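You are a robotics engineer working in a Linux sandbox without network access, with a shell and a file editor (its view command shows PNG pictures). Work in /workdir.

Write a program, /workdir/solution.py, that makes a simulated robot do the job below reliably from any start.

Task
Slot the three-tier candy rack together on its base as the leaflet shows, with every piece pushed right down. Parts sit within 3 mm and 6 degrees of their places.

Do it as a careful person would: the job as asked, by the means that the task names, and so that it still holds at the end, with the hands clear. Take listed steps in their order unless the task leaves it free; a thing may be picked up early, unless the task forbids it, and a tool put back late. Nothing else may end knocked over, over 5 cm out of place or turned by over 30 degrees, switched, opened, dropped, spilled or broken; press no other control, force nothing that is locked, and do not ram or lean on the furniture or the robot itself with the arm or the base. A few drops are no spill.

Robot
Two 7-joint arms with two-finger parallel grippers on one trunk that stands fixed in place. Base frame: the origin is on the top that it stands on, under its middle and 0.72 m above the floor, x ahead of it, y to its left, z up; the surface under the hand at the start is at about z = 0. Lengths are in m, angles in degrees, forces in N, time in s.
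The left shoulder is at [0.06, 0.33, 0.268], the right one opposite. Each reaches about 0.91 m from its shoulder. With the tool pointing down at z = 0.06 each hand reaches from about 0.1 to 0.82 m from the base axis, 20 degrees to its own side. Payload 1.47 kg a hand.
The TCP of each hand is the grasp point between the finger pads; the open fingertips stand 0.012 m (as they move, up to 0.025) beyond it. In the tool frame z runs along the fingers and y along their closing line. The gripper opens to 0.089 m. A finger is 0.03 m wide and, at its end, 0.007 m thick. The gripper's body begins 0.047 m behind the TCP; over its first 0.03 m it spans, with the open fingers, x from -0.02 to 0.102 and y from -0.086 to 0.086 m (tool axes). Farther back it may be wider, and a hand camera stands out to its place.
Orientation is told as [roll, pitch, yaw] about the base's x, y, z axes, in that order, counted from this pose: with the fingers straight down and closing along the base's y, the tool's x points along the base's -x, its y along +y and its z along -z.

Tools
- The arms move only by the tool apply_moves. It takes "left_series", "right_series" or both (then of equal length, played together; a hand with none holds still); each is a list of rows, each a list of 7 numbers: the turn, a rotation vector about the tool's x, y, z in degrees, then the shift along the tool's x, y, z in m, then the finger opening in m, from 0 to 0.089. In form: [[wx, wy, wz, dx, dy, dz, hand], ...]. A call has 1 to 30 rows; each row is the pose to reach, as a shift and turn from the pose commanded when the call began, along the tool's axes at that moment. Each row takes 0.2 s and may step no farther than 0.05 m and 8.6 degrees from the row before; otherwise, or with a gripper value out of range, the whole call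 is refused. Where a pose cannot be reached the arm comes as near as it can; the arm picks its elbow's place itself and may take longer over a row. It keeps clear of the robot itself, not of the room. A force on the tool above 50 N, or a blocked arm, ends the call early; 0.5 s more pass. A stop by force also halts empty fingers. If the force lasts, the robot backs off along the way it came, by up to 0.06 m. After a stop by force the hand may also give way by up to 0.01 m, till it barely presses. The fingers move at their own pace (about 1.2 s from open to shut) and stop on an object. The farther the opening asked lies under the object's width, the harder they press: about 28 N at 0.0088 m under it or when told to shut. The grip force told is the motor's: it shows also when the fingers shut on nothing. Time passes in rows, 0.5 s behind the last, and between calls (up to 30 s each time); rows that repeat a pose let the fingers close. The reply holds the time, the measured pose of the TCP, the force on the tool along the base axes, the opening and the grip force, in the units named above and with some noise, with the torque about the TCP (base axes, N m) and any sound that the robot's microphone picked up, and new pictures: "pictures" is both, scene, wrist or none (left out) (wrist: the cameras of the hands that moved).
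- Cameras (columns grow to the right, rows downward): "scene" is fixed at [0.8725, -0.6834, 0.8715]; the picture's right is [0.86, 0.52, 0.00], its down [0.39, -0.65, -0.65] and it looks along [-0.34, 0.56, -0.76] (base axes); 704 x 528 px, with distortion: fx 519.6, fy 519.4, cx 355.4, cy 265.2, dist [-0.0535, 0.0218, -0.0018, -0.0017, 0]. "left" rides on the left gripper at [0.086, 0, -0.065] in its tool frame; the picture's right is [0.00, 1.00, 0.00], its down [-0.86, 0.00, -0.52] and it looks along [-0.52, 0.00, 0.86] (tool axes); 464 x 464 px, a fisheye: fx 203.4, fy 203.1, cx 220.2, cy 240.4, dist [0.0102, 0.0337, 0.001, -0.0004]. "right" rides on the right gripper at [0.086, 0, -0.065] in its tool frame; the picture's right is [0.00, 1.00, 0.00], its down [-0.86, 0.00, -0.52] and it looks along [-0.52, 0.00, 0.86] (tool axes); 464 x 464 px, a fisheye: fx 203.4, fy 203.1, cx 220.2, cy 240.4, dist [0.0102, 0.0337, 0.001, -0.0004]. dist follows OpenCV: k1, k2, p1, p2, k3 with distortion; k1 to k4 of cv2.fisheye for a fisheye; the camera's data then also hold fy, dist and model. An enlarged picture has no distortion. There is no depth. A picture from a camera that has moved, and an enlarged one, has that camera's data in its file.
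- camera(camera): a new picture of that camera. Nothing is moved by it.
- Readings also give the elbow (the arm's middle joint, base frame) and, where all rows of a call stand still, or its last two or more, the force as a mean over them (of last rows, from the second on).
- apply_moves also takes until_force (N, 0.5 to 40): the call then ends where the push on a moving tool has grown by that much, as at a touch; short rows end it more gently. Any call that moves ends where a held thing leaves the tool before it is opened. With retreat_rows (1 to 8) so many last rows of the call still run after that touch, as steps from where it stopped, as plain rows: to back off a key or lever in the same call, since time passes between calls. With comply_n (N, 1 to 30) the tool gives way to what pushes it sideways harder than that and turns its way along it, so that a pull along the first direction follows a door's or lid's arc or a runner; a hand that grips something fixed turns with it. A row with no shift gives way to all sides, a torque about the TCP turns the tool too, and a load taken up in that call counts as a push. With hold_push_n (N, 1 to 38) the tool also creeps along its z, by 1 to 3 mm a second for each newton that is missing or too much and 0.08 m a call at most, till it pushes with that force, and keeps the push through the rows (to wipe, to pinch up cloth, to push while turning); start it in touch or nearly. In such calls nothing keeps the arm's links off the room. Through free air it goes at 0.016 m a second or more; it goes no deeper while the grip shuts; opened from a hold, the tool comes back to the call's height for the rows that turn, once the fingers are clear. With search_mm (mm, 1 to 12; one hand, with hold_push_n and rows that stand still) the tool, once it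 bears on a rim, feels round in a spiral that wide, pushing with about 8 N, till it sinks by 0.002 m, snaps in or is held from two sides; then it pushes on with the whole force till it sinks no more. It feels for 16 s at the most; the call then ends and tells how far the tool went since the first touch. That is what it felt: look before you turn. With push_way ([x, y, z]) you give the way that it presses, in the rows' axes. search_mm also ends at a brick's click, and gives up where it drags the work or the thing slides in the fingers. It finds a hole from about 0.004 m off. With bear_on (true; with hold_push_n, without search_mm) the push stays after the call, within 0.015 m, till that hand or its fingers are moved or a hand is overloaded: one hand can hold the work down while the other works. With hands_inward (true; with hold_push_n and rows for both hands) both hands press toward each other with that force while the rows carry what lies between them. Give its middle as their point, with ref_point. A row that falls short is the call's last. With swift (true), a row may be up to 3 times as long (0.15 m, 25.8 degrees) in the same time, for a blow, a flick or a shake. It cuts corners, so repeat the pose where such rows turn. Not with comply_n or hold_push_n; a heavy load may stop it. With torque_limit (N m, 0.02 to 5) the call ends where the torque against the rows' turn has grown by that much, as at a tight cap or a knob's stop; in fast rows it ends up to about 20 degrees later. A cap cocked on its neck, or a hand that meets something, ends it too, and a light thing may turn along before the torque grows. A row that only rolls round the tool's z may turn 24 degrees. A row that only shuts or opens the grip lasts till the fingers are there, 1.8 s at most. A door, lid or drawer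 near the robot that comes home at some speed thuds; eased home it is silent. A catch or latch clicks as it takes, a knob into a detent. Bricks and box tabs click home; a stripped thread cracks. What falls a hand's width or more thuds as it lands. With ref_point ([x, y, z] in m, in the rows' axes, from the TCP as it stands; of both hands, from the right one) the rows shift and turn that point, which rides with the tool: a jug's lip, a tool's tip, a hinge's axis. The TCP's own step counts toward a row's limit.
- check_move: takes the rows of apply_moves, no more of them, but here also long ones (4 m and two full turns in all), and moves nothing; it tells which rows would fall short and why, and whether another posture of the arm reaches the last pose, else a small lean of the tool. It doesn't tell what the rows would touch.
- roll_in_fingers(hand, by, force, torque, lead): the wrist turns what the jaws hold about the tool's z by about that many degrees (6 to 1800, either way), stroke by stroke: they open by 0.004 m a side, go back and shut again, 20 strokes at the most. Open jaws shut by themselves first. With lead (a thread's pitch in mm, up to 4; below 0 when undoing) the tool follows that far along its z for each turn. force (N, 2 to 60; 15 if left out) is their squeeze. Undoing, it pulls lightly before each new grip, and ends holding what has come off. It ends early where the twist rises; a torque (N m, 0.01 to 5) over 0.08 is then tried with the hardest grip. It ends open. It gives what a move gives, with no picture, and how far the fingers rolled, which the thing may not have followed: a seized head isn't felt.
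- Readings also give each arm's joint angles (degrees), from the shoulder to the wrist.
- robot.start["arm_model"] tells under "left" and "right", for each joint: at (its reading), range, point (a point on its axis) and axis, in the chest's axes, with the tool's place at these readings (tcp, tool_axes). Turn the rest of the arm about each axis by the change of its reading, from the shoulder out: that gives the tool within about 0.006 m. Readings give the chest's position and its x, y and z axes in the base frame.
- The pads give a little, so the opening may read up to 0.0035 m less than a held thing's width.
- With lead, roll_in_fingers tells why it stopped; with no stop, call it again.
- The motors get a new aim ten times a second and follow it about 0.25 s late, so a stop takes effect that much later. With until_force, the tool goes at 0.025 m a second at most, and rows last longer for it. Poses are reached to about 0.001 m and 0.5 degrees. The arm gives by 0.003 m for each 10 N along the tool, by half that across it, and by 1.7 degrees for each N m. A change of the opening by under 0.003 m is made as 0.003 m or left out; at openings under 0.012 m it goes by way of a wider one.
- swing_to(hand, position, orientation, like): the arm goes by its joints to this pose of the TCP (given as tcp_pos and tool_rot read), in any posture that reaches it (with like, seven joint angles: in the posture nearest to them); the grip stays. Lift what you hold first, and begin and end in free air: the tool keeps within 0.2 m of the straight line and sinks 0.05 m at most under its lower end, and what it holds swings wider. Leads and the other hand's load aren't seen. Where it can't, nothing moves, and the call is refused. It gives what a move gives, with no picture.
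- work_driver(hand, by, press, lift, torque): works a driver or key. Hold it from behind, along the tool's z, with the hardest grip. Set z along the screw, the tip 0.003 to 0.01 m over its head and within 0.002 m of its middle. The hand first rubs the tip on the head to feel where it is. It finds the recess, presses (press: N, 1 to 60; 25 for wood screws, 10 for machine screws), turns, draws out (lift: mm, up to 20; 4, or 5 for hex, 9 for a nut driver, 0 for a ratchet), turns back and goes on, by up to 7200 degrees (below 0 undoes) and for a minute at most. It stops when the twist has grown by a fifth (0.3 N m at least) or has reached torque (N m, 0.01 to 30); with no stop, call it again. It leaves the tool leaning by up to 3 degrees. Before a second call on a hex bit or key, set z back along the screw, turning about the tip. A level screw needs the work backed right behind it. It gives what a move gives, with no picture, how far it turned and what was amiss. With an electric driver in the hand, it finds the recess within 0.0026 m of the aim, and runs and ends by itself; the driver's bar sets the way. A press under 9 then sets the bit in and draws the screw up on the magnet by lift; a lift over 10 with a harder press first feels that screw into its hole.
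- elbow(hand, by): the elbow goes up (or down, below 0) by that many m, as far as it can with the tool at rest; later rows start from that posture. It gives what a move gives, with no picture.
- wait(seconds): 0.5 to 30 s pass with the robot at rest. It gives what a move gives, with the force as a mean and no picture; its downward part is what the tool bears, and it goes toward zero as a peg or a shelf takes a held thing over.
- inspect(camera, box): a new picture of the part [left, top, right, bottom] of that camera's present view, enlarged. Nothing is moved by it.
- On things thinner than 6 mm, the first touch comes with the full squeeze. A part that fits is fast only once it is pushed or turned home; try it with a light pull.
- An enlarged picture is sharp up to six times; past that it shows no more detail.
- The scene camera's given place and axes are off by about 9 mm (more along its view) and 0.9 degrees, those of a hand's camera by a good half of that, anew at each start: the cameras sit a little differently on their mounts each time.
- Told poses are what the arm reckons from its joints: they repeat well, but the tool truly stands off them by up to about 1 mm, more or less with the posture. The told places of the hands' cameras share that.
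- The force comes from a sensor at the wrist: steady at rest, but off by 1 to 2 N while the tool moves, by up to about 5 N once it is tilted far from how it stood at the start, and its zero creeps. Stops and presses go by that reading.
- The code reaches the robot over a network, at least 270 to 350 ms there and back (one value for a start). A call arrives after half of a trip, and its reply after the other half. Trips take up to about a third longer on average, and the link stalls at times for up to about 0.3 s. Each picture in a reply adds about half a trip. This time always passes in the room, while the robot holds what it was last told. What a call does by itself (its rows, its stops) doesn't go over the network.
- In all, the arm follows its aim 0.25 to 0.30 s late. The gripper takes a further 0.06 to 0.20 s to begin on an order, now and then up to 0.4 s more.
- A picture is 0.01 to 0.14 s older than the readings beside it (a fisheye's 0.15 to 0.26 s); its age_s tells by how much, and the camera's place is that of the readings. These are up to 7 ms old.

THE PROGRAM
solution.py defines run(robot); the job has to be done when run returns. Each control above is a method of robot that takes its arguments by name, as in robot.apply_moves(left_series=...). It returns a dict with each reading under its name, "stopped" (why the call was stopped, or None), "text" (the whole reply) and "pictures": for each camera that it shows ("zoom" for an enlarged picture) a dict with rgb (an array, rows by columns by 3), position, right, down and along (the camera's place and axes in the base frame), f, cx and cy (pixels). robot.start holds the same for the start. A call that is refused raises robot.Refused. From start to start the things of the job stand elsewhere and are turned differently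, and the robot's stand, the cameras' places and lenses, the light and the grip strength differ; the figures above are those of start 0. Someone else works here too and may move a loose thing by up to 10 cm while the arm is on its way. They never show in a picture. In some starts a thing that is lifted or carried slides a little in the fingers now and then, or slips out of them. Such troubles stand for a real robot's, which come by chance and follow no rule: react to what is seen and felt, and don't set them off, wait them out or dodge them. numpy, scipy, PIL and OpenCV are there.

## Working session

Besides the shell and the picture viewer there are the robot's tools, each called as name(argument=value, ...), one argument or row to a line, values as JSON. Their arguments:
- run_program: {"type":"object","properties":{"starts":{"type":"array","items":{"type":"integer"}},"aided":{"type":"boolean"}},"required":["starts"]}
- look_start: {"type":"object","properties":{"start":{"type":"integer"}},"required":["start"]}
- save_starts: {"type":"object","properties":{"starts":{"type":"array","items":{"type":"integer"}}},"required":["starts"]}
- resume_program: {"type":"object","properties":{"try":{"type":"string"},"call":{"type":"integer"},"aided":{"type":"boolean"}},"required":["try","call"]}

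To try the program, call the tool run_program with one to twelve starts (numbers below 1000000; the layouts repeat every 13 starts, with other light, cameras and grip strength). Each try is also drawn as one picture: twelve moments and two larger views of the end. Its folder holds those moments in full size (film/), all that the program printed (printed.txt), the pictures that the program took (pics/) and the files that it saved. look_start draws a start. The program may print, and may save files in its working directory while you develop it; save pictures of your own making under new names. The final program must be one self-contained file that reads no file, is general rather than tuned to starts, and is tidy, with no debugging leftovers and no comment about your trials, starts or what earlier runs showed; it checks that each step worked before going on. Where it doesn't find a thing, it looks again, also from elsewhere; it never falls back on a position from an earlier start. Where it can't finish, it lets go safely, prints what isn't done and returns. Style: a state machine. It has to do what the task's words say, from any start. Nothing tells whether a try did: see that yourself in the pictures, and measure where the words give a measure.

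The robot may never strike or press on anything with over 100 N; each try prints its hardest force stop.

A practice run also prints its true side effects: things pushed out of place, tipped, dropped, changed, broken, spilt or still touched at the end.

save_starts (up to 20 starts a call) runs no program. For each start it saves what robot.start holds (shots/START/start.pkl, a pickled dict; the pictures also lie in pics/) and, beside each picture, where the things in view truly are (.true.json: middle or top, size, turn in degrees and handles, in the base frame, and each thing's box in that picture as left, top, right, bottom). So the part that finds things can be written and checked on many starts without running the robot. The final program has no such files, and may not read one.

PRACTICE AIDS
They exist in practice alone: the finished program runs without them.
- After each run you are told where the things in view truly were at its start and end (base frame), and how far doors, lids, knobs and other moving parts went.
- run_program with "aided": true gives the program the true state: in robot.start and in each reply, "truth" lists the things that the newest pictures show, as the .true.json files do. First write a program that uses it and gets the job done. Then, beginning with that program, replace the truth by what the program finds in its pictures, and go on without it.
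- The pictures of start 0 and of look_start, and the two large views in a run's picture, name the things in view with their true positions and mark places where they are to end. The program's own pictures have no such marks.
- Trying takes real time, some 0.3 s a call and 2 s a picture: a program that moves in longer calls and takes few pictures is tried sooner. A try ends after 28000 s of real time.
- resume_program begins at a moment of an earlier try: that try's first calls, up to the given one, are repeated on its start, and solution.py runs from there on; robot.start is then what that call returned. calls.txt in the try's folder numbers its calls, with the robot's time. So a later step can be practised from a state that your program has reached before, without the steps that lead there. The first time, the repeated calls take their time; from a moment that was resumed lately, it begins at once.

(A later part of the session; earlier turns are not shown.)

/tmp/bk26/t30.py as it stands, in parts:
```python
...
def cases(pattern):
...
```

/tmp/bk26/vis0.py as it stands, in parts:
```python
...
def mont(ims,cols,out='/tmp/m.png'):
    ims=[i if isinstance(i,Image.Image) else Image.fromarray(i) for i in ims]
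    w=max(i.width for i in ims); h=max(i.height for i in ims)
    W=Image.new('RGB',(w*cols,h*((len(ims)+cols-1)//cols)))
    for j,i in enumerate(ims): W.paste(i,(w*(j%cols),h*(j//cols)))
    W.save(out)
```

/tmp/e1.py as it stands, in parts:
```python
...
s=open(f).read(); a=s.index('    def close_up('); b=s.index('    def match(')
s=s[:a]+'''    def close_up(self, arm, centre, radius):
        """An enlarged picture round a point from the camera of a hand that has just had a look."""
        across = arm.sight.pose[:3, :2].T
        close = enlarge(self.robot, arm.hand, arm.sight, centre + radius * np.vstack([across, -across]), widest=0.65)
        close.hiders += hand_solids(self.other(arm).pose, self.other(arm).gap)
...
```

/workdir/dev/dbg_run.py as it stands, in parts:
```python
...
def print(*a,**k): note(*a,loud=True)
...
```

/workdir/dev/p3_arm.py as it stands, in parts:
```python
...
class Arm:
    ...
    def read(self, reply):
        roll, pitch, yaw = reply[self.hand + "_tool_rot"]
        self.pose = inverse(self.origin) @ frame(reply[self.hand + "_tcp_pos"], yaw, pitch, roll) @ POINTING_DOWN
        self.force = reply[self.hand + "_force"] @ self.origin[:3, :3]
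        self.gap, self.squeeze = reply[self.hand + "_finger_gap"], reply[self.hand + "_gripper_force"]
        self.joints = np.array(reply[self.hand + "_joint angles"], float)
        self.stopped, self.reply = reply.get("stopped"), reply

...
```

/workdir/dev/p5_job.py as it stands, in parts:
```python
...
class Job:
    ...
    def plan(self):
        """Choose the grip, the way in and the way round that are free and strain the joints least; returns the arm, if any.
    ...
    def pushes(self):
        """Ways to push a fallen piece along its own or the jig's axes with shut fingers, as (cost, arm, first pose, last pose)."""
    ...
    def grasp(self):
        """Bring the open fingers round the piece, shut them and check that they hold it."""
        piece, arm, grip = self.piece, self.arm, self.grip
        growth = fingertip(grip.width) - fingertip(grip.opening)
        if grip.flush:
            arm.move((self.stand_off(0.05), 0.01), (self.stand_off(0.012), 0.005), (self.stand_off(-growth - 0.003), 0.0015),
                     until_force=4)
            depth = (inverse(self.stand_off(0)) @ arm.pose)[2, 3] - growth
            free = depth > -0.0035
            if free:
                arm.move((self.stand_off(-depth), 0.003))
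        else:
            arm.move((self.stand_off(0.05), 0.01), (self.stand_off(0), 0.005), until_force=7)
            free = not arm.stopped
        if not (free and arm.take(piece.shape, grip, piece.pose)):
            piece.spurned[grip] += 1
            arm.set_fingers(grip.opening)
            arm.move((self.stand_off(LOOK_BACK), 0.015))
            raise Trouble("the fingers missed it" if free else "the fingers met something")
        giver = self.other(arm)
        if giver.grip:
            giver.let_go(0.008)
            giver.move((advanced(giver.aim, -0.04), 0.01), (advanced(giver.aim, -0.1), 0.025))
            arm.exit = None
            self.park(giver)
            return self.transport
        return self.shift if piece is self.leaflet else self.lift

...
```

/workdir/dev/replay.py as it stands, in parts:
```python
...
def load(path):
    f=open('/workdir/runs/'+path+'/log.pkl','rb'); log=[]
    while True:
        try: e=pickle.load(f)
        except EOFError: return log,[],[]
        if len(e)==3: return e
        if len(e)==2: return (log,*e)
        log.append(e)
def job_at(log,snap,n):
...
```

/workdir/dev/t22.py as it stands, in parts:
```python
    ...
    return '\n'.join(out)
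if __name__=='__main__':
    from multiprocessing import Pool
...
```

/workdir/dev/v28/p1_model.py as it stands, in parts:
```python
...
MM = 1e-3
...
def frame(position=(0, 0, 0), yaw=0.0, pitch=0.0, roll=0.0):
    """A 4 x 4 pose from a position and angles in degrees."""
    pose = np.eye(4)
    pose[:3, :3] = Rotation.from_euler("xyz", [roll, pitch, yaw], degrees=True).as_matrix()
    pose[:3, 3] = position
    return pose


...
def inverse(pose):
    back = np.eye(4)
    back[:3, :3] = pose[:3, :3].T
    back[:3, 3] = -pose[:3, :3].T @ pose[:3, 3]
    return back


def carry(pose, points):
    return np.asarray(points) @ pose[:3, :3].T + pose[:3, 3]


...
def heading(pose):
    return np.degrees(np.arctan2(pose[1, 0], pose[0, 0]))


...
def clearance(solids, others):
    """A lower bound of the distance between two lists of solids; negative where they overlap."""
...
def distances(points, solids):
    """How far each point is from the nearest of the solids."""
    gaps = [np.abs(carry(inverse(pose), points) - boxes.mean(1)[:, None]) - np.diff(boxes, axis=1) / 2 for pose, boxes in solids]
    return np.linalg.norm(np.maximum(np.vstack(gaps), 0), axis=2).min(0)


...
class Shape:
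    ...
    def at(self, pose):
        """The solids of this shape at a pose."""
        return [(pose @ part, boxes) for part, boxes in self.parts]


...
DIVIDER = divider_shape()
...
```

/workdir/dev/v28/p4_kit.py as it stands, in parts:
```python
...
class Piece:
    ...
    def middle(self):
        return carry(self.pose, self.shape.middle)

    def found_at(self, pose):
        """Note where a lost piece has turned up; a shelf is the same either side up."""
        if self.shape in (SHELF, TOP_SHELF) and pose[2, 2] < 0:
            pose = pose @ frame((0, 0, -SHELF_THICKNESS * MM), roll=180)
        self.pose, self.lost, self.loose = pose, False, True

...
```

run_program(
  starts=[142,143,144,145,146,147,148,149,150,151,152,153],
  aided=true,
)

```text
start 142: the program ran to its end; ended at 990 s after 435 calls; force stops 0; side effects: none; picture: runs/031_start142/film.png
truly, at the start (base frame, m): stepped rack side middle [0.457, -0.355, 0.083], turned 90.0 degrees; stepped rack side middle [0.405, -0.355, 0.083], turned 90.0 degrees; slotted rack shelf middle [0.656, 0.245, 0.029], turned 90.0 degrees; slotted rack shelf middle [0.486, 0.245, 0.029], turned 90.0 degrees; slotted rack shelf middle [0.571, 0.245, 0.029], turned 90.0 degrees; rack lip middle [0.665, -0.355, 0.052], turned 90.0 degrees; rack lip middle [0.613, -0.355, 0.052], turned 90.0 degrees; rack lip middle [0.561, -0.355, 0.052], turned 90.0 degrees; rack header middle [0.509, -0.355, 0.07], turned 90.0 degrees; lane divider middle [0.405, 0.153, 0.033], turned 180.0 degrees; lane divider middle [0.405, 0.199, 0.033], turned 180.0 degrees; lane divider middle [0.405, 0.245, 0.033], turned 180.0 degrees; lane divider middle [0.405, 0.291, 0.033], turned 180.0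 degrees; lane divider middle [0.405, 0.337, 0.033], turned 180.0 degrees; candy rack leaflet middle [0.241, 0.255, 0.133], turned 90.0 degrees; candy rack base middle [0.535, -0.055, 0.022], turned 90.0 degrees
truly, at the end (base frame, m): stepped rack side middle [0.535, -0.155, 0.084], turned 180.0 degrees; stepped rack side middle [0.535, 0.045, 0.084], turned 180.0 degrees; slotted rack shelf middle [0.535, -0.055, 0.109], turned 90.0 degrees; slotted rack shelf middle [0.597, -0.055, 0.084], turned 90.0 degrees; slotted rack shelf middle [0.473, -0.056, 0.134], turned 90.0 degrees; rack lip middle [0.628, -0.055, 0.067], turned 90.0 degrees; rack lip middle [0.566, -0.056, 0.092], turned 90.0 degrees; rack lip middle [0.504, -0.055, 0.117], turned 90.0 degrees; rack header middle [0.442, -0.055, 0.16], turned 90.0 degrees; lane divider middle [0.597, -0.088, 0.097], turned 180.0 degrees; lane divider middle [0.598, -0.022, 0.097], turned 180.0 degrees; lane divider middle [0.535, -0.088, 0.122], turned 180.0 degrees; lane divider middle [0.536, -0.022, 0.122], turned 180.0 degrees; lane divider middle [0.473, -0.056, 0.147], turned 180.0 degrees; painted trim middle [0.37, 0.76, 0.189], turned -90.0 degrees; routing template middle [0.22, 0.76, 0.189], turned -90.0 degrees
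The rack is assembled.
TRUE worst 1.0 mm, tilt 0, clock 989

start 143: the program ran to its end; ended at 1015 s after 440 calls; force stops 0; side effects: none; picture: runs/031_start143/film.png
truly, at the start (base frame, m): stepped rack side middle [0.457, -0.355, 0.083], turned 90.0 degrees; stepped rack side middle [0.405, -0.355, 0.083], turned 90.0 degrees; slotted rack shelf middle [0.656, 0.245, 0.029], turned 90.0 degrees; slotted rack shelf middle [0.486, 0.245, 0.029], turned 90.0 degrees; slotted rack shelf middle [0.571, 0.245, 0.029], turned 90.0 degrees; rack lip middle [0.665, -0.355, 0.052], turned 90.0 degrees; rack lip middle [0.613, -0.355, 0.052], turned 90.0 degrees; rack lip middle [0.561, -0.355, 0.052], turned 90.0 degrees; rack header middle [0.509, -0.355, 0.07], turned 90.0 degrees; lane divider middle [0.405, 0.153, 0.033], turned 180.0 degrees; lane divider middle [0.405, 0.199, 0.033], turned 180.0 degrees; lane divider middle [0.405, 0.245, 0.033], turned 180.0 degrees; lane divider middle [0.405, 0.291, 0.033], turned 180.0 degrees; lane divider middle [0.405, 0.337, 0.033], turned 180.0 degrees; candy rack leaflet middle [0.249, 0.238, 0.133], turned 90.0 degrees; candy rack base middle [0.535, -0.055, 0.022], turned 90.0 degrees
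truly, at the end (base frame, m): stepped rack side middle [0.535, -0.155, 0.084], turned 180.0 degrees; stepped rack side middle [0.535, 0.045, 0.084], turned 180.0 degrees; slotted rack shelf middle [0.535, -0.056, 0.109], turned 90.0 degrees; slotted rack shelf middle [0.597, -0.056, 0.084], turned 90.0 degrees; slotted rack shelf middle [0.473, -0.056, 0.134], turned 90.0 degrees; rack lip middle [0.628, -0.056, 0.067], turned 90.0 degrees; rack lip middle [0.566, -0.056, 0.092], turned 90.0 degrees; rack lip middle [0.504, -0.056, 0.117], turned 90.0 degrees; rack header middle [0.442, -0.055, 0.16], turned 90.0 degrees; lane divider middle [0.597, -0.089, 0.097], turned 180.0 degrees; lane divider middle [0.597, -0.023, 0.097], turned 180.0 degrees; lane divider middle [0.535, -0.089, 0.122], turned -180.0 degrees; lane divider middle [0.535, -0.023, 0.122], turned 180.0 degrees; lane divider middle [0.473, -0.056, 0.147], turned -180.0 degrees; painted trim middle [0.37, 0.76, 0.189], turned -90.0 degrees; routing template middle [0.22, 0.76, 0.189], turned -90.0 degrees
The rack is assembled.
TRUE worst 1.3 mm, tilt 0, clock 1014

start 144: the program ran to its end; ended at 1073 s after 468 calls; force stops 0; side effects: none; picture: runs/031_start144/film.png
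truly, at the start (base frame, m): stepped rack side middle [0.214, -0.15, 0.083], turned 45.0 degrees; stepped rack side middle [0.177, -0.113, 0.083], turned 45.0 degrees; slotted rack shelf middle [0.779, 0.134, 0.029], turned 45.0 degrees; slotted rack shelf middle [0.658, 0.254, 0.029], turned 45.0 degrees; slotted rack shelf middle [0.718, 0.194, 0.029], turned 45.0 degrees; rack lip middle [0.361, -0.297, 0.052], turned 45.0 degrees; rack lip middle [0.324, -0.26, 0.052], turned 45.0 degrees; rack lip middle [0.287, -0.223, 0.052], turned 45.0 degrees; rack header middle [0.25, -0.187, 0.07], turned 45.0 degrees; lane divider middle [0.536, 0.246, 0.033], turned 135.0 degrees; lane divider middle [0.569, 0.279, 0.033], turned 135.0 degrees; lane divider middle [0.601, 0.311, 0.033], turned 135.0 degrees; lane divider middle [0.634, 0.344, 0.033], turned 135.0 degrees; lane divider middle [0.666, 0.376, 0.033], turned 135.0 degrees; candy rack base middle [0.481, 0.007, 0.022], turned 45.0 degrees; candy rack leaflet middle [0.534, 0.482, 0.133], turned 48.0 degrees
truly, at the end (base frame, m): stepped rack side middle [0.41, -0.064, 0.084], turned 135.0 degrees; stepped rack side middle [0.552, 0.078, 0.084], turned 135.0 degrees; slotted rack shelf middle [0.482, 0.007, 0.109], turned 45.0 degrees; slotted rack shelf middle [0.525, -0.037, 0.084], turned 45.0 degrees; slotted rack shelf middle [0.437, 0.051, 0.134], turned 45.0 degrees; rack lip middle [0.547, -0.058, 0.067], turned 45.0 degrees; rack lip middle [0.503, -0.015, 0.092], turned 45.0 degrees; rack lip middle [0.459, 0.029, 0.117], turned 45.0 degrees; rack header middle [0.415, 0.073, 0.16], turned 45.0 degrees; lane divider middle [0.502, -0.06, 0.097], turned 135.0 degrees; lane divider middle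 [0.549, -0.013, 0.097], turned 135.0 degrees; lane divider middle [0.458, -0.016, 0.122], turned 135.0 degrees; lane divider middle [0.505, 0.03, 0.122], turned 135.0 degrees; lane divider middle [0.438, 0.051, 0.147], turned 135.0 degrees; candy rack leaflet middle [0.534, 0.482, 0.133], turned 48.0 degrees
   TEXT 408 lift divider 5 stopped in row 4 (left hand): the held thing left the tool; the commanded pose is now the measured one
divider 5: it slipped out of the fingers
410 search divider 5 955.9 l [-129.7  392.9   -5.3] [ -1.  -0. 180.] loose true-est [-0.2 -0.1  0.3] tilt 0 cpu 47.5
The rack is assembled.
TRUE worst 0.9 mm, tilt 0, clock 1072

start 145: the program ran to its end; ended at 1014 s after 441 calls; force stops 0; side effects: none; picture: runs/031_start145/film.png
truly, at the start (base frame, m): stepped rack side middle [0.214, -0.15, 0.083], turned 45.0 degrees; stepped rack side middle [0.177, -0.113, 0.083], turned 45.0 degrees; slotted rack shelf middle [0.779, 0.134, 0.029], turned 45.0 degrees; slotted rack shelf middle [0.658, 0.254, 0.029], turned 45.0 degrees; slotted rack shelf middle [0.718, 0.194, 0.029], turned 45.0 degrees; rack lip middle [0.361, -0.297, 0.052], turned 45.0 degrees; rack lip middle [0.324, -0.26, 0.052], turned 45.0 degrees; rack lip middle [0.287, -0.223, 0.052], turned 45.0 degrees; rack header middle [0.25, -0.187, 0.07], turned 45.0 degrees; lane divider middle [0.536, 0.246, 0.033], turned 135.0 degrees; lane divider middle [0.569, 0.279, 0.033], turned 135.0 degrees; lane divider middle [0.601, 0.311, 0.033], turned 135.0 degrees; lane divider middle [0.634, 0.344, 0.033], turned 135.0 degrees; lane divider middle [0.666, 0.376, 0.033], turned 135.0 degrees; candy rack leaflet middle [0.495, 0.484, 0.133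], turned 46.0 degrees; candy rack base middle [0.481, 0.007, 0.022], turned 45.0 degrees
truly, at the end (base frame, m): stepped rack side middle [0.41, -0.063, 0.084], turned 135.0 degrees; stepped rack side middle [0.552, 0.078, 0.084], turned 135.0 degrees; slotted rack shelf middle [0.481, 0.007, 0.109], turned 45.0 degrees; slotted rack shelf middle [0.525, -0.037, 0.084], turned 45.0 degrees; slotted rack shelf middle [0.437, 0.051, 0.134], turned 45.0 degrees; rack lip middle [0.547, -0.058, 0.067], turned 45.0 degrees; rack lip middle [0.503, -0.014, 0.092], turned 45.0 degrees; rack lip middle [0.459, 0.029, 0.117], turned 45.0 degrees; rack header middle [0.416, 0.073, 0.16], turned 45.0 degrees; lane divider middle [0.502, -0.06, 0.097], turned 135.0 degrees; lane divider middle [0.549, -0.013, 0.097], turned 135.0 degrees; lane divider middle [0.458, -0.016, 0.122], turned 135.0 degrees; lane divider middle [0.505, 0.031, 0.122], turned 135.0 degrees; lane divider middle [0.438, 0.051, 0.147], turned 135.0 degrees; candy rack leaflet middle [0.495, 0.484, 0.133], turned 46.0 degrees
The rack is assembled.
TRUE worst 1.1 mm, tilt 0, clock 1013

start 146: the program ran to its end; ended at 1126 s after 477 calls; force stops 0; side effects: none; picture: runs/031_start146/film.png
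truly, at the start (base frame, m): stepped rack side middle [0.457, -0.355, 0.083], turned 90.0 degrees; stepped rack side middle [0.405, -0.355, 0.083], turned 90.0 degrees; slotted rack shelf middle [0.656, 0.245, 0.029], turned 90.0 degrees; slotted rack shelf middle [0.486, 0.245, 0.029], turned 90.0 degrees; slotted rack shelf middle [0.571, 0.245, 0.029], turned 90.0 degrees; rack lip middle [0.665, -0.355, 0.052], turned 90.0 degrees; rack lip middle [0.613, -0.355, 0.052], turned 90.0 degrees; rack lip middle [0.561, -0.355, 0.052], turned 90.0 degrees; rack header middle [0.509, -0.355, 0.07], turned 90.0 degrees; lane divider middle [0.405, 0.153, 0.033], turned 180.0 degrees; lane divider middle [0.405, 0.199, 0.033], turned 180.0 degrees; lane divider middle [0.405, 0.245, 0.033], turned 180.0 degrees; lane divider middle [0.405, 0.291, 0.033], turned 180.0 degrees; lane divider middle [0.405, 0.337, 0.033], turned 180.0 degrees; candy rack leaflet middle [0.227, 0.277, 0.133], turned 88.0 degrees; candy rack base middle [0.535, -0.055, 0.022], turned 90.0 degrees
truly, at the end (base frame, m): stepped rack side middle [0.535, -0.155, 0.084], turned -180.0 degrees; stepped rack side middle [0.535, 0.045, 0.084], turned 180.0 degrees; slotted rack shelf middle [0.535, -0.056, 0.109], turned 90.0 degrees; slotted rack shelf middle [0.597, -0.056, 0.084], turned 90.0 degrees; slotted rack shelf middle [0.473, -0.056, 0.134], turned 90.0 degrees; rack lip middle [0.628, -0.055, 0.067], turned 90.0 degrees; rack lip middle [0.566, -0.055, 0.092], turned 90.0 degrees; rack lip middle [0.504, -0.055, 0.117], turned 90.0 degrees; rack header middle [0.442, -0.055, 0.16], turned 90.0 degrees; lane divider middle [0.597, -0.089, 0.097], turned 180.0 degrees; lane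 divider middle [0.597, -0.023, 0.097], turned 180.0 degrees; lane divider middle [0.535, -0.089, 0.122], turned 180.0 degrees; lane divider middle [0.535, -0.023, 0.122], turned 180.0 degrees; lane divider middle [0.473, -0.056, 0.147], turned 180.0 degrees; painted trim middle [0.37, 0.76, 0.189], turned -90.0 degrees; routing template middle [0.22, 0.76, 0.189], turned -90.0 degrees
right side: it slipped out of the fingers
   MOVED 66 search right side stepped rack side to [-131. -339.   22.] 106 90 by 50
66 search right side 208.3 r [ -78.5 -323.9   21.7] [ 90.  -0. -74.] loose true-est [0.3 0.3 0.3] tilt 90 cpu 41.3
91 hand_over right side 275.1 l [-185.1   -9.1  261.4] [ 45.   0. 180.] loose true-est [ 0.1 -0.6 -1.5] tilt 45 grip 14 w9 direct cpu 2.5
The rack is assembled.
TRUE worst 1.3 mm, tilt 0, clock 1125

start 147: the program ran to its end; ended at 1205 s after 517 calls; force stops 0; side effects: none; picture: runs/031_start147/film.png
truly, at the start (base frame, m): stepped rack side middle [0.457, -0.355, 0.083], turned 90.0 degrees; stepped rack side middle [0.405, -0.355, 0.083], turned 90.0 degrees; slotted rack shelf middle [0.656, 0.245, 0.029], turned 90.0 degrees; slotted rack shelf middle [0.486, 0.245, 0.029], turned 90.0 degrees; slotted rack shelf middle [0.571, 0.245, 0.029], turned 90.0 degrees; rack lip middle [0.665, -0.355, 0.052], turned 90.0 degrees; rack lip middle [0.613, -0.355, 0.052], turned 90.0 degrees; rack lip middle [0.561, -0.355, 0.052], turned 90.0 degrees; rack header middle [0.509, -0.355, 0.07], turned 90.0 degrees; lane divider middle [0.405, 0.153, 0.033], turned 180.0 degrees; lane divider middle [0.405, 0.199, 0.033], turned 180.0 degrees; lane divider middle [0.405, 0.245, 0.033], turned 180.0 degrees;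 lane divider middle [0.405, 0.291, 0.033], turned 180.0 degrees; lane divider middle [0.405, 0.337, 0.033], turned 180.0 degrees; candy rack leaflet middle [0.23, 0.291, 0.133], turned 90.0 degrees; candy rack base middle [0.535, -0.055, 0.022], turned 90.0 degrees
truly, at the end (base frame, m): stepped rack side middle [0.535, -0.155, 0.084], turned 180.0 degrees; stepped rack side middle [0.535, 0.045, 0.084], turned 180.0 degrees; slotted rack shelf middle [0.535, -0.056, 0.109], turned 90.0 degrees; slotted rack shelf middle [0.597, -0.055, 0.084], turned 90.0 degrees; slotted rack shelf middle [0.473, -0.056, 0.134], turned 90.0 degrees; rack lip middle [0.628, -0.056, 0.067], turned 90.0 degrees; rack lip middle [0.566, -0.055, 0.092], turned 90.0 degrees; rack lip middle [0.504, -0.056, 0.117], turned 90.0 degrees; rack header middle [0.442, -0.056, 0.16], turned -90.0 degrees; lane divider middle [0.598, -0.088, 0.097], turned 180.0 degrees; lane divider middle [0.597, -0.022, 0.097], turned 180.0 degrees; lane divider middle [0.536, -0.089, 0.122], turned 180.0 degrees; lane divider middle [0.536, -0.023, 0.122], turned 180.0 degrees; lane divider middle [0.473, -0.056, 0.147], turned 180.0 degrees; painted trim middle [0.37, 0.76, 0.189], turned -90.0 degrees; routing template middle [0.22, 0.76, 0.189], turned -90.0 degrees
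header: it slipped out of the fingers
   MOVED 247 search header rack header to [ -82. -302.   20.] 90 90 by 60
   TEXT 248 search header stopped in row 1 (right hand): the held thing left the tool; the commanded pose is now the measured one
247 search header 596.1 r [ -25.2 -301.3   21. ] [ 90.  -0. -90.] loose true-est [-0.8 -0.8 -0.9] tilt 90 cpu 39.0
273 hand_over header 663.0 l [-210.8   23.5  299.6] [ 50.   2. 178.] loose true-est [-0.6  1.8 -0.8] tilt 50 grip 2 w6 direct cpu 4.5
divider 4: it slipped out of the fingers
422 search divider 4 1029.8 l [-129.6  347.1   -3.9] [1. 1. 1.] loose true-est [-0.6 -0.9 -1.1] tilt 0 cpu 83.0
The rack is assembled.
TRUE worst 1.3 mm, tilt 0, clock 1204

start 148: the program ran to its end; ended at 999 s after 439 calls; force stops 0; side effects: none; picture: runs/031_start148/film.png
truly, at the start (base frame, m): stepped rack side middle [0.214, -0.15, 0.083], turned 45.0 degrees; stepped rack side middle [0.177, -0.113, 0.083], turned 45.0 degrees; slotted rack shelf middle [0.779, 0.134, 0.029], turned 45.0 degrees; slotted rack shelf middle [0.658, 0.254, 0.029], turned 45.0 degrees; slotted rack shelf middle [0.718, 0.194, 0.029], turned 45.0 degrees; rack lip middle [0.361, -0.297, 0.052], turned 45.0 degrees; rack lip middle [0.324, -0.26, 0.052], turned 45.0 degrees; rack lip middle [0.287, -0.223, 0.052], turned 45.0 degrees; rack header middle [0.25, -0.187, 0.07], turned 45.0 degrees; lane divider middle [0.536, 0.246, 0.033], turned 135.0 degrees; lane divider middle [0.569, 0.279, 0.033], turned 135.0 degrees; lane divider middle [0.601, 0.311, 0.033], turned 135.0 degrees; lane divider middle [0.634, 0.344, 0.033], turned 135.0 degrees; lane divider middle [0.666, 0.376, 0.033], turned 135.0 degrees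; candy rack leaflet middle [0.523, 0.469, 0.133], turned 47.0 degrees; candy rack base middle [0.481, 0.007, 0.022], turned 45.0 degrees
truly, at the end (base frame, m): stepped rack side middle [0.41, -0.064, 0.084], turned 135.0 degrees; stepped rack side middle [0.552, 0.078, 0.084], turned 135.0 degrees; slotted rack shelf middle [0.481, 0.007, 0.109], turned 45.0 degrees; slotted rack shelf middle [0.525, -0.037, 0.084], turned 45.0 degrees; slotted rack shelf middle [0.437, 0.051, 0.134], turned 45.0 degrees; rack lip middle [0.547, -0.058, 0.067], turned 45.0 degrees; rack lip middle [0.503, -0.014, 0.092], turned 45.0 degrees; rack lip middle [0.459, 0.029, 0.117], turned 45.0 degrees; rack header middle [0.416, 0.073, 0.16], turned 45.0 degrees; lane divider middle [0.502, -0.06, 0.097], turned 136.0 degrees; lane divider middle [0.549, -0.013, 0.097], turned 136.0 degrees; lane divider middle [0.458, -0.016, 0.122], turned 135.0 degrees; lane divider middle [0.505, 0.031, 0.122], turned 136.0 degrees; lane divider middle [0.437, 0.051, 0.147], turned 136.0 degrees; candy rack leaflet middle [0.523, 0.469, 0.133], turned 47.0 degrees
The rack is assembled.
TRUE worst 1.0 mm, tilt 0, clock 998

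start 149: the program ran to its end; ended at 1040 s after 449 calls; force stops 0; side effects: none; picture: runs/031_start149/film.png
truly, at the start (base frame, m): stepped rack side middle [0.214, -0.15, 0.083], turned 45.0 degrees; stepped rack side middle [0.177, -0.113, 0.083], turned 45.0 degrees; slotted rack shelf middle [0.779, 0.134, 0.029], turned 45.0 degrees; slotted rack shelf middle [0.658, 0.254, 0.029], turned 45.0 degrees; slotted rack shelf middle [0.718, 0.194, 0.029], turned 45.0 degrees; rack lip middle [0.361, -0.297, 0.052], turned 45.0 degrees; rack lip middle [0.324, -0.26, 0.052], turned 45.0 degrees; rack lip middle [0.287, -0.223, 0.052], turned 45.0 degrees; rack header middle [0.25, -0.187, 0.07], turned 45.0 degrees; lane divider middle [0.536, 0.246, 0.033], turned 135.0 degrees; lane divider middle [0.569, 0.279, 0.033], turned 135.0 degrees; lane divider middle [0.601, 0.311, 0.033], turned 135.0 degrees; lane divider middle [0.634, 0.344, 0.033], turned 135.0 degrees; lane divider middle [0.666, 0.376, 0.033], turned 135.0 degrees; candy rack base middle [0.481, 0.007, 0.022], turned 45.0 degrees; rack jig board middle [0.481, 0.007, 0.023], turned 45.0 degrees
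truly, at the end (base frame, m): stepped rack side middle [0.411, -0.064, 0.084], turned 135.0 degrees; stepped rack side middle [0.551, 0.079, 0.084], turned 135.0 degrees; slotted rack shelf middle [0.481, 0.007, 0.109], turned 45.0 degrees; slotted rack shelf middle [0.525, -0.036, 0.084], turned 45.0 degrees; slotted rack shelf middle [0.437, 0.051, 0.134], turned 45.0 degrees; rack lip middle [0.547, -0.058, 0.067], turned 45.0 degrees; rack lip middle [0.503, -0.014, 0.092], turned 45.0 degrees; rack lip middle [0.459, 0.029, 0.117], turned 45.0 degrees; rack header middle [0.415, 0.073, 0.16], turned 45.0 degrees; lane divider middle [0.502, -0.059, 0.097], turned 135.0 degrees; lane divider middle [0.548, -0.012, 0.097], turned 135.0 degrees; lane divider middle [0.458, -0.016, 0.122], turned 136.0 degrees; lane divider middle [0.505, 0.031, 0.122], turned 136.0 degrees; lane divider middle [0.437, 0.051, 0.147], turned 135.0 degrees; candy rack leaflet middle [0.493, 0.499, 0.133], turned 34.0 degrees
The rack is assembled.
TRUE worst 1.8 mm, tilt 0, clock 1039

start 150: the program ran to its end; ended at 1011 s after 440 calls; force stops 0; side effects: none; picture: runs/031_start150/film.png
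truly, at the start (base frame, m): stepped rack side middle [0.214, -0.15, 0.083], turned 45.0 degrees; stepped rack side middle [0.177, -0.113, 0.083], turned 45.0 degrees; slotted rack shelf middle [0.779, 0.134, 0.029], turned 45.0 degrees; slotted rack shelf middle [0.658, 0.254, 0.029], turned 45.0 degrees; slotted rack shelf middle [0.718, 0.194, 0.029], turned 45.0 degrees; rack lip middle [0.361, -0.297, 0.052], turned 45.0 degrees; rack lip middle [0.324, -0.26, 0.052], turned 45.0 degrees; rack lip middle [0.287, -0.223, 0.052], turned 45.0 degrees; rack header middle [0.25, -0.187, 0.07], turned 45.0 degrees; lane divider middle [0.536, 0.246, 0.033], turned 135.0 degrees; lane divider middle [0.569, 0.279, 0.033], turned 135.0 degrees; lane divider middle [0.601, 0.311, 0.033], turned 135.0 degrees; lane divider middle [0.634, 0.344, 0.033], turned 135.0 degrees; lane divider middle [0.666, 0.376, 0.033], turned 135.0 degrees; candy rack leaflet middle [0.473, 0.504, 0.133], turned 43.0 degrees; candy rack base middle [0.481, 0.007, 0.022], turned 45.0 degrees
truly, at the end (base frame, m): stepped rack side middle [0.41, -0.064, 0.084], turned 135.0 degrees; stepped rack side middle [0.552, 0.078, 0.084], turned 135.0 degrees; slotted rack shelf middle [0.481, 0.007, 0.109], turned 45.0 degrees; slotted rack shelf middle [0.525, -0.037, 0.084], turned 45.0 degrees; slotted rack shelf middle [0.437, 0.051, 0.134], turned 45.0 degrees; rack lip middle [0.547, -0.058, 0.067], turned 45.0 degrees; rack lip middle [0.503, -0.014, 0.092], turned 45.0 degrees; rack lip middle [0.459, 0.029, 0.117], turned 45.0 degrees; rack header middle [0.416, 0.073, 0.16], turned 45.0 degrees; lane divider middle [0.502, -0.06, 0.097], turned 135.0 degrees; lane divider middle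 [0.549, -0.013, 0.097], turned 135.0 degrees; lane divider middle [0.458, -0.016, 0.122], turned 135.0 degrees; lane divider middle [0.505, 0.031, 0.122], turned 135.0 degrees; lane divider middle [0.438, 0.051, 0.147], turned 135.0 degrees; candy rack leaflet middle [0.473, 0.504, 0.133], turned 43.0 degrees
The rack is assembled.
TRUE worst 1.0 mm, tilt 0, clock 1010

start 151: the program ran to its end; ended at 1146 s after 488 calls; force stops 0; side effects: none; picture: runs/031_start151/film.png
truly, at the start (base frame, m): stepped rack side middle [0.214, -0.15, 0.083], turned 45.0 degrees; stepped rack side middle [0.177, -0.113, 0.083], turned 45.0 degrees; slotted rack shelf middle [0.779, 0.134, 0.029], turned 45.0 degrees; slotted rack shelf middle [0.657, 0.252, 0.029], turned 45.0 degrees; slotted rack shelf middle [0.718, 0.194, 0.029], turned 45.0 degrees; rack lip middle [0.361, -0.297, 0.052], turned 45.0 degrees; rack lip middle [0.324, -0.26, 0.052], turned 45.0 degrees; rack lip middle [0.287, -0.223, 0.052], turned 45.0 degrees; rack header middle [0.25, -0.187, 0.07], turned 45.0 degrees; lane divider middle [0.536, 0.246, 0.033], turned 135.0 degrees; lane divider middle [0.569, 0.279, 0.033], turned 135.0 degrees; lane divider middle [0.6, 0.309, 0.033], turned 136.0 degrees; candy rack base middle [0.481, 0.007, 0.022], turned 45.0 degrees; rack jig board middle [0.481, 0.007, 0.023], turned 45.0 degrees; candy rack leaflet middle [0.575, 0.482, 0.093], turned 152.0 degrees
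truly, at the end (base frame, m): stepped rack side middle [0.41, -0.064, 0.084], turned 135.0 degrees; stepped rack side middle [0.552, 0.078, 0.084], turned 135.0 degrees; slotted rack shelf middle [0.481, 0.007, 0.109], turned 45.0 degrees; slotted rack shelf middle [0.525, -0.037, 0.084], turned 45.0 degrees; slotted rack shelf middle [0.437, 0.051, 0.134], turned 45.0 degrees; rack lip middle [0.547, -0.058, 0.067], turned 45.0 degrees; rack lip middle [0.503, -0.015, 0.092], turned 45.0 degrees; rack lip middle [0.459, 0.029, 0.117], turned 45.0 degrees; rack header middle [0.416, 0.073, 0.16], turned 45.0 degrees; lane divider middle [0.502, -0.06, 0.097], turned 135.0 degrees; lane divider middle [0.549, -0.013, 0.097], turned 135.0 degrees; lane divider middle [0.458, -0.016, 0.122], turned 135.0 degrees; lane divider middle [0.505, 0.031, 0.122], turned 135.0 degrees; lane divider middle [0.438, 0.051, 0.147], turned 135.0 degrees; candy rack leaflet middle [0.571, 0.484, 0.088], turned 152.0 degrees
   MOVED 34 find leaflet lane divider to [-130.5  346.6    4. ] 180 0 by 49
   MOVED 34 find leaflet lane divider to [-130.5  391.9    4. ] 180 0 by 45
   MOVED 44 scout leaflet candy rack leaflet to [-443.8  392.6   47. ] 197 99 by 175
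   MOVED 464 scout leaflet candy rack leaflet to [-274.1  401.1   59. ] 197 94 by 7
The rack is assembled.
TRUE worst 0.9 mm, tilt 0, clock 1145

start 152: the program ran to its end; ended at 1568 s after 583 calls; force stops 0; side effects: none; picture: runs/031_start152/film.png
truly, at the start (base frame, m): stepped rack side middle [0.214, -0.15, 0.083], turned 45.0 degrees; stepped rack side middle [0.177, -0.113, 0.083], turned 45.0 degrees; slotted rack shelf middle [0.779, 0.133, 0.029], turned 45.0 degrees; slotted rack shelf middle [0.659, 0.253, 0.029], turned 45.0 degrees; slotted rack shelf middle [0.719, 0.193, 0.029], turned 45.0 degrees; rack lip middle [0.361, -0.297, 0.052], turned 45.0 degrees; rack lip middle [0.324, -0.261, 0.052], turned 45.0 degrees; rack lip middle [0.287, -0.224, 0.052], turned 45.0 degrees; rack header middle [0.251, -0.187, 0.07], turned 45.0 degrees; lane divider middle [0.537, 0.245, 0.033], turned 135.0 degrees; lane divider middle [0.57, 0.278, 0.033], turned 135.0 degrees; lane divider middle [0.603, 0.31, 0.033], turned 135.0 degrees; lane divider middle [0.636, 0.342, 0.033], turned 135.0 degrees; lane divider middle [0.665, 0.37, 0.036], turned 137.0 degrees; candy rack base middle [0.481, 0.006, 0.022], turned 45.0 degrees; rack jig board middle [0.482, 0.006, 0.023], turned 45.0 degrees
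truly, at the end (base frame, m): stepped rack side middle [0.411, -0.064, 0.084], turned 135.0 degrees; stepped rack side middle [0.553, 0.077, 0.084], turned 135.0 degrees; slotted rack shelf middle [0.482, 0.006, 0.109], turned 45.0 degrees; slotted rack shelf middle [0.526, -0.038, 0.084], turned 45.0 degrees; slotted rack shelf middle [0.438, 0.05, 0.134], turned 45.0 degrees; rack lip middle [0.548, -0.059, 0.067], turned 45.0 degrees; rack lip middle [0.504, -0.015, 0.092], turned 45.0 degrees; rack lip middle [0.46, 0.028, 0.117], turned 45.0 degrees; rack header middle [0.417, 0.072, 0.16], turned 45.0 degrees; lane divider middle [0.503, -0.061, 0.097], turned 135.0 degrees; lane divider middle [0.55, -0.014, 0.097], turned 135.0 degrees; lane divider middle [0.514, 0.133, 0.049], turned 139.0 degrees; lane divider middle [0.636, 0.342, 0.033], turned 135.0 degrees; lane divider middle [0.666, 0.372, 0.034], turned 135.0 degrees; candy rack leaflet middle [0.762, 0.461, 0.248], turned -143.0 degrees
   MOVED 45 scout leaflet candy rack leaflet to [-337.7  504.3  205. ] -92 38 by 216
divider 3: it slipped out of the fingers
   MOVED 392 search divider 3 lane divider to [-66.2 112.6  20. ] 185 29 by 115
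392 search divider 3 1014.7 l [-63.7 114.3  12.9] [ -10.   28. -175.] loose true-est [ 1.5  0.1 -0.8] tilt 29 cpu 95.7
divider 3: no hand can get at it
427 search divider 3 1128.5 l [-63.8 114.4  12.9] [ -10.   28. -175.] loose true-est [ 1.6  0.1 -0.8] tilt 29 cpu 96.3
divider 3: no hand can get at it
461 search divider 3 1244.1 l [-63.8 114.4  13.1] [ -10.   27. -175.] loose true-est [ 1.6  0.1 -0.9] tilt 29 cpu 104.4
divider 3: no hand can get at it
495 search divider 3 1359.7 l [-63.8 114.4  13.1] [ -10.   28. -175.] loose true-est [ 1.5  0.1 -0.9] tilt 29 cpu 109.6
divider 3: no hand can get at it
Not done: divider 3, divider 4, divider 5

start 153: the program ran to its end; ended at 995 s after 440 calls; force stops 0; side effects: none; picture: runs/031_start153/film.png
truly, at the start (base frame, m): stepped rack side middle [0.457, -0.355, 0.083], turned 90.0 degrees; stepped rack side middle [0.405, -0.355, 0.083], turned 90.0 degrees; slotted rack shelf middle [0.656, 0.245, 0.029], turned 90.0 degrees; slotted rack shelf middle [0.486, 0.245, 0.029], turned 90.0 degrees; slotted rack shelf middle [0.571, 0.245, 0.029], turned 90.0 degrees; rack lip middle [0.665, -0.355, 0.052], turned 90.0 degrees; rack lip middle [0.613, -0.355, 0.052], turned 90.0 degrees; rack lip middle [0.561, -0.355, 0.052], turned 90.0 degrees; rack header middle [0.509, -0.355, 0.07], turned 90.0 degrees; lane divider middle [0.405, 0.153, 0.033], turned 180.0 degrees; lane divider middle [0.405, 0.199, 0.033], turned 180.0 degrees; lane divider middle [0.405, 0.245, 0.033], turned 180.0 degrees; lane divider middle [0.405, 0.291, 0.033], turned 180.0 degrees; lane divider middle [0.405, 0.337, 0.033], turned 180.0 degrees; candy rack base middle [0.535, -0.055, 0.022], turned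 90.0 degrees; rack jig board middle [0.535, -0.055, 0.023], turned 90.0 degrees
truly, at the end (base frame, m): stepped rack side middle [0.535, -0.155, 0.084], turned 180.0 degrees; stepped rack side middle [0.535, 0.045, 0.084], turned 180.0 degrees; slotted rack shelf middle [0.535, -0.055, 0.109], turned 90.0 degrees; slotted rack shelf middle [0.597, -0.055, 0.084], turned 90.0 degrees; slotted rack shelf middle [0.473, -0.056, 0.134], turned 90.0 degrees; rack lip middle [0.628, -0.056, 0.067], turned 90.0 degrees; rack lip middle [0.566, -0.055, 0.092], turned 90.0 degrees; rack lip middle [0.504, -0.055, 0.117], turned 90.0 degrees; rack header middle [0.442, -0.055, 0.16], turned 90.0 degrees; lane divider middle [0.598, -0.088, 0.097], turned 180.0 degrees; lane divider middle [0.598, -0.022, 0.097], turned 179.0 degrees; lane divider middle [0.535, -0.089, 0.122], turned -180.0 degrees; lane divider middle [0.536, -0.023, 0.122], turned 180.0 degrees; lane divider middle [0.473, -0.056, 0.147], turned 180.0 degrees; painted trim middle [0.37, 0.76, 0.189], turned -90.0 degrees; routing template middle [0.22, 0.76, 0.189], turned -90.0 degrees
The rack is assembled.
TRUE worst 1.3 mm, tilt 0, clock 994
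```

```bash
cd /workdir/dev; sort -k2 -n /tmp/mon.log | tail -2; python - <<'E'
exec(open('replay.py').read())
log,states,ms=load('031_start152')
ims=[]
for n in range(392,427):
    if 'zoom' in (log[n][3].get('pictures') or {}) and log[n][2]['camera']!='scene':
        im=Image.fromarray(log[n][3]['pictures']['zoom']['rgb']); ImageDraw.Draw(im).text((3,3),'%d'%n,fill='yellow'); ims.append(im)
mont(ims[:6],3); print(len(ims))
E
```

```text
02:35:29 2935 266 262 262 251 250 250 250 250 249 248 245 237 
02:34:29 2954 291 262 251 250 250 250 250 250 249 248 248 247 
10
```

View /tmp/m.png

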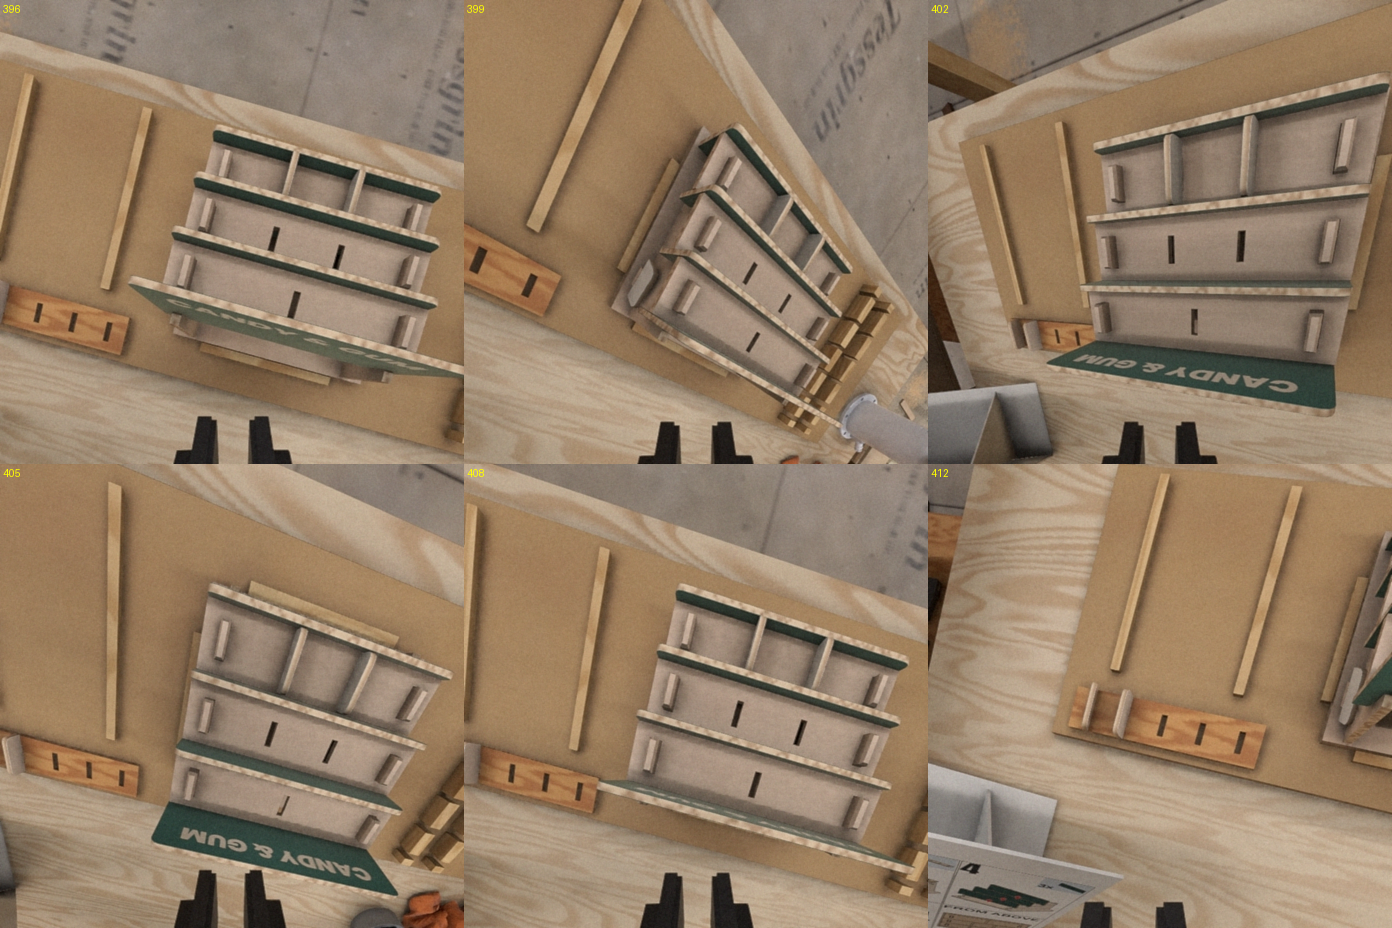

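```bash
cd /workdir/dev; python -c "import mujoco" 2>&1 | tail -1; cat > t73.py <<'E'
# crude rest poses of a dropped divider: descent of its middle without penetration
exec(open('replay.py').read())
from scipy.optimize import minimize
def surface_points(shape):
    pts=[]
    for pose,boxes in shape.parts:
        for lo,hi in boxes:
            g=[np.linspace(a,b,max(2,int((b-a)/0.004)+1)) for a,b in zip(lo,hi)]
            P=np.array(list(itertools.product(*g))); on=((P==lo)|(P==hi)).sum(1)>=1; pts.append(carry(pose,P[on]))
    return np.vstack(pts)
def world_boxes(solids,c,r):
    out=[]
    for pose,boxes in solids:
        for b in boxes:
            if distances(c[None],[(pose,b[None])])[0]<r: out.append((inverse(pose),b.mean(0),(b[1]-b[0])/2))
    return out
def settle(shape,pose,solids,rng,friction):
    P=surface_points(shape); com=P.mean(0); rad=np.linalg.norm(P-com,axis=1).max()
    v=np.zeros(3); w=np.zeros(3); R=pose[:3,:3].copy(); c=carry(pose,com); Q=P-com; dt=0.0005; I=np.linalg.inv((Q**2).sum(1).mean()*np.eye(3)-Q.T@Q/len(Q))*1.3
    v[:2]=rng.normal(size=2)*0.1; w=rng.normal(size=3)*2; quiet=0
    for step in range(4000):
        if step%20==0: B=world_boxes(solids,c,rad+0.03); 
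        v[2]-=9.81*dt; r=Q@R.T; X=c+r; cs=[]
        for back,m,h in B:
            L=carry(back,X)-m; d=h-np.abs(L); ins=np.flatnonzero(d.min(1)>0)
            if len(ins):
                dd=d[ins]; ax=dd.argmin(1); dep=dd.min(1)
                for k in ([dep.argmax()]+list(rng.choice(len(ins),min(3,len(ins)),replace=False))): cs.append((r[ins[k]],back[ax[k],:3]*np.sign(L[ins[k],ax[k]]),dep[k]))
        Iw=R@I@R.T
        for it in range(3):
            for rr,n,dep in cs:
                u=v+np.cross(w,rr); un=u@n; want=min(0.05,max(0,dep-0.0002)*60)+(0.2*-un if un<-0.3 else 0)
                if un<want:
                    j=(want-un)/(1+n@np.cross(Iw@np.cross(rr,n),rr)); J=j*n; t=u-un*n; s=np.linalg.norm(t)
                    if s>1e-6: t/=s; J=J-t*min(friction*j,s/(1+t@np.cross(Iw@np.cross(rr,t),rr)))
                    v+=J; w+=Iw@np.cross(rr,J)
        c=c+v*dt; R=cv2.Rodrigues(w*dt)[0]@R
        quiet=quiet+1 if np.linalg.norm(v)<0.02 and np.linalg.norm(w)<0.8 and cs else 0
        if quiet>60 or c[2]<-0.06: break
    out=np.eye(4); out[:3,:3]=R; out[:3,3]=c-R@com; return out,step
if __name__=='__main__':
    log,states,ms=load(sys.argv[1]); rng=np.random.default_rng(int(sys.argv[2])); cases=[]; t0=time.time()
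    sts=[s for s in states if s['name']=='transport' and s['piece']>=9]
    while time.time()-t0<float(sys.argv[3]):
        st=sts[rng.integers(len(sts))]; job=job_at(log,st['before'],st['n0']-1); p=job.piece
        a=(job.arm.pose@job.arm.hold)[:3,3]; b=p.goal[:3,3]; t=min(1,rng.uniform(0,1.25))
        start=frame(np.r_[(a+(b-a)*t)[:2]+rng.normal(size=2)*0.003,rng.uniform(0.13,0.2)],rng.normal()*5,rng.normal()*5,rng.normal()*5)
        solids=[(q,b_) for q,b_ in job.solids()]
        if clearance(DIVIDER.at(start),solids)<0.005: continue
        pose,n=settle(DIVIDER,start,solids,rng,0.6)
        cases.append((sys.argv[1],states.index(st),pose)); print(p.name,round(t,2),(pose[:3,3]/MM).round(),Rotation.from_matrix(pose[:3,:3]).as_euler('xyz',degrees=True).round(),n,flush=True)
    pickle.dump(cases,open('rest_%s_%s.pkl'%(sys.argv[1],sys.argv[2]),'wb'))
E
(python t73.py 031_start142 1 500 > /tmp/a.txt 2>&1 &) ; python t73.py 031_start145 2 500 > /tmp/b.txt 2>&1; sleep 15; wc -l /tmp/a.txt /tmp/b.txt; head -30 /tmp/a.txt
```

```text
  368 /tmp/a.txt
  359 /tmp/b.txt
  727 total
divider 3 1 [ -2. -18.  87.] [90.  0.  1.] 550
divider 5 0.45 [-55. 189. -12.] [-90.  -0.  14.] 660
divider 2 0.75 [ 24. 232.  -2.] [ -90.    0. -153.] 1600
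divider 4 0.64 [-36. 163.  -9.] [ 76.  -7. -36.] 1383
divider 5 0.07 [-144.  328.   -2.] [90.  0. 48.] 763
divider 3 0.64 [-56.  77. 118.] [  0. -16.   2.] 569
divider 2 0.38 [-28. 161. -10.] [70.  1. 10.] 1092
divider 1 0.52 [-44.  84. 127.] [-91.  -8.   8.] 1004
divider 5 1 [-64.  -6. 112.] [-90.   0.  -5.] 488
divider 2 0.88 [56. 37. 62.] [90.  0. 87.] 627
divider 4 0.74 [-54. 184. -12.] [90. -0. -1.] 955
divider 4 1 [-2. 44. 87.] [-90.  -0.   1.] 555
divider 4 1 [ 0. 15. 95.] [ 90. -18.  17.] 901
divider 4 0.95 [ 4. 43. 87.] [-90.   0. 104.] 565
divider 3 0.39 [-35. 159.  -8.] [ 81. -11. -53.] 910
divider 3 0.75 [-43.  44. 125.] [104. -19. -34.] 621
divider 1 0.71 [10. 24. 96.] [ 87. -22.   7.] 485
divider 1 0.64 [-4. 45. 87.] [90.  0. 91.] 709
divider 3 0.0 [-73. 296. -12.] [-90.   0. -54.] 794
divider 3 0.29 [-32. 174. -12.] [90. -0. 71.] 903
divider 2 0.98 [57. 52. 62.] [90.  0. 65.] 645
divider 2 0.49 [-71. 183. -12.] [-90.  -0. -72.] 782
divider 1 0.04 [-114.  152.  -12.] [ 90.  -0. -53.] 669
divider 2 0.46 [-43. 167. -12.] [90.  0. 82.] 786
divider 2 0.82 [ 73. 103.  76.] [ -88.    7. -163.] 724
divider 2 0.13 [-86. 176.  -7.] [-90.  13.  -8.] 928
divider 3 0.44 [-18. 142.  -3.] [ 94.  18. 102.] 996
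divider 2 0.63 [ 33. 203. -12.] [ 90.   0. -26.] 870
divider 1 0.04 [-116.  220.   -2.] [-90.   0.  13.] 742
divider 4 0.96 [ 8. 49. 87.] [ 90.  -0. -60.] 704
```

```bash
cd /workdir/dev; cat > t74.py <<'E'
# plan / pushes on simulated rest poses
exec(open('replay.py').read())
name=sys.argv[1]; cases=pickle.load(open(name,'rb')); log,states,ms=load(cases[0][0]); out={}; t0=time.time()
def make(case):
    st=states[case[1]]; job=job_at(log,st['before'],st['n0']-1)
    for a in job.arms: a.grip=None
    job.piece.found_at(case[2]); return job
if __name__=='__main__':
  for k,case in enumerate(cases):
    if time.time()-t0>float(sys.argv[2]): break
    job=make(case); p=job.piece; t=time.time(); arm=job.plan(); r='grip' if arm else 'push' if any(job.pushes()) else 'NONE'
    out[k]=r; print(k,p.name,(p.middle()/MM).round(),'normal',p.pose[:3,1].round(2),'head',round(heading(p.pose)),r,job.direct if arm else '',round(time.time()-t,1),flush=True)
  pickle.dump(out,open(name.replace('rest_','res_'),'wb'))
E
(python t74.py rest_031_start142_1.pkl 540 > /tmp/a.txt 2>&1 &) ; python t74.py rest_031_start145_2.pkl 540 > /tmp/b.txt 2>&1; sleep 10; cat /tmp/a.txt /tmp/b.txt | awk '{for(i=1;i<=NF;i++) if($i=="grip"||$i=="push"||$i=="NONE") c[$i]++} END{for(k in c) print k,c[k]}'; grep -h NONE /tmp/a.txt /tmp/b.txt | head -70
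```

```text
NONE 16
push 33
grip 282
33 divider 4 [-75. 248. -12.] normal [ 0. -0.  1.] head 6 NONE  6.9
35 divider 3 [ 7. 63. 87.] normal [-0. -0. -1.] head -99 NONE  7.2
36 divider 2 [-3. 80. 94.] normal [ 0.03 -0.25  0.97] head -61 NONE  3.9
41 divider 3 [-60.  79. 118.] normal [ 0.04 -0.24  0.97] head -34 NONE  2.9
45 divider 5 [-183.  346.  -17.] normal [-0.46 -0.35 -0.82] head 114 NONE  5.2
49 divider 5 [-182.  405.  -26.] normal [0. 0. 1.] head 90 NONE  14.1
78 divider 3 [-182.  281.  -24.] normal [-0.11  0.   -0.99] head 90 NONE  8.3
135 divider 2 [ 0. 68. 87.] normal [-0. -0.  1.] head -32 NONE  2.2
136 divider 3 [-182.  225.  -26.] normal [-0.  0. -1.] head -91 NONE  11.4
5 divider 1 [ 62. -70.  62.] normal [-0. -0. -1.] head 12 NONE  2.7
43 divider 2 [55.  4. 62.] normal [ 0. -0. -1.] head 102 NONE  2.8
137 divider 2 [64. 63. 62.] normal [-0. -0.  1.] head 82 NONE  4.1
139 divider 4 [-1. -3. 87.] normal [-0. -0.  1.] head -49 NONE  2.2
142 divider 1 [-0. 81. 93.] normal [ 0.03  0.35 -0.94] head -26 NONE  3.2
143 divider 4 [-1. 69. 87.] normal [ 0. -0. -1.] head -136 NONE  2.8
167 divider 4 [ 0. 65. 87.] normal [-0.  0. -1.] head 31 NONE  2.0
```

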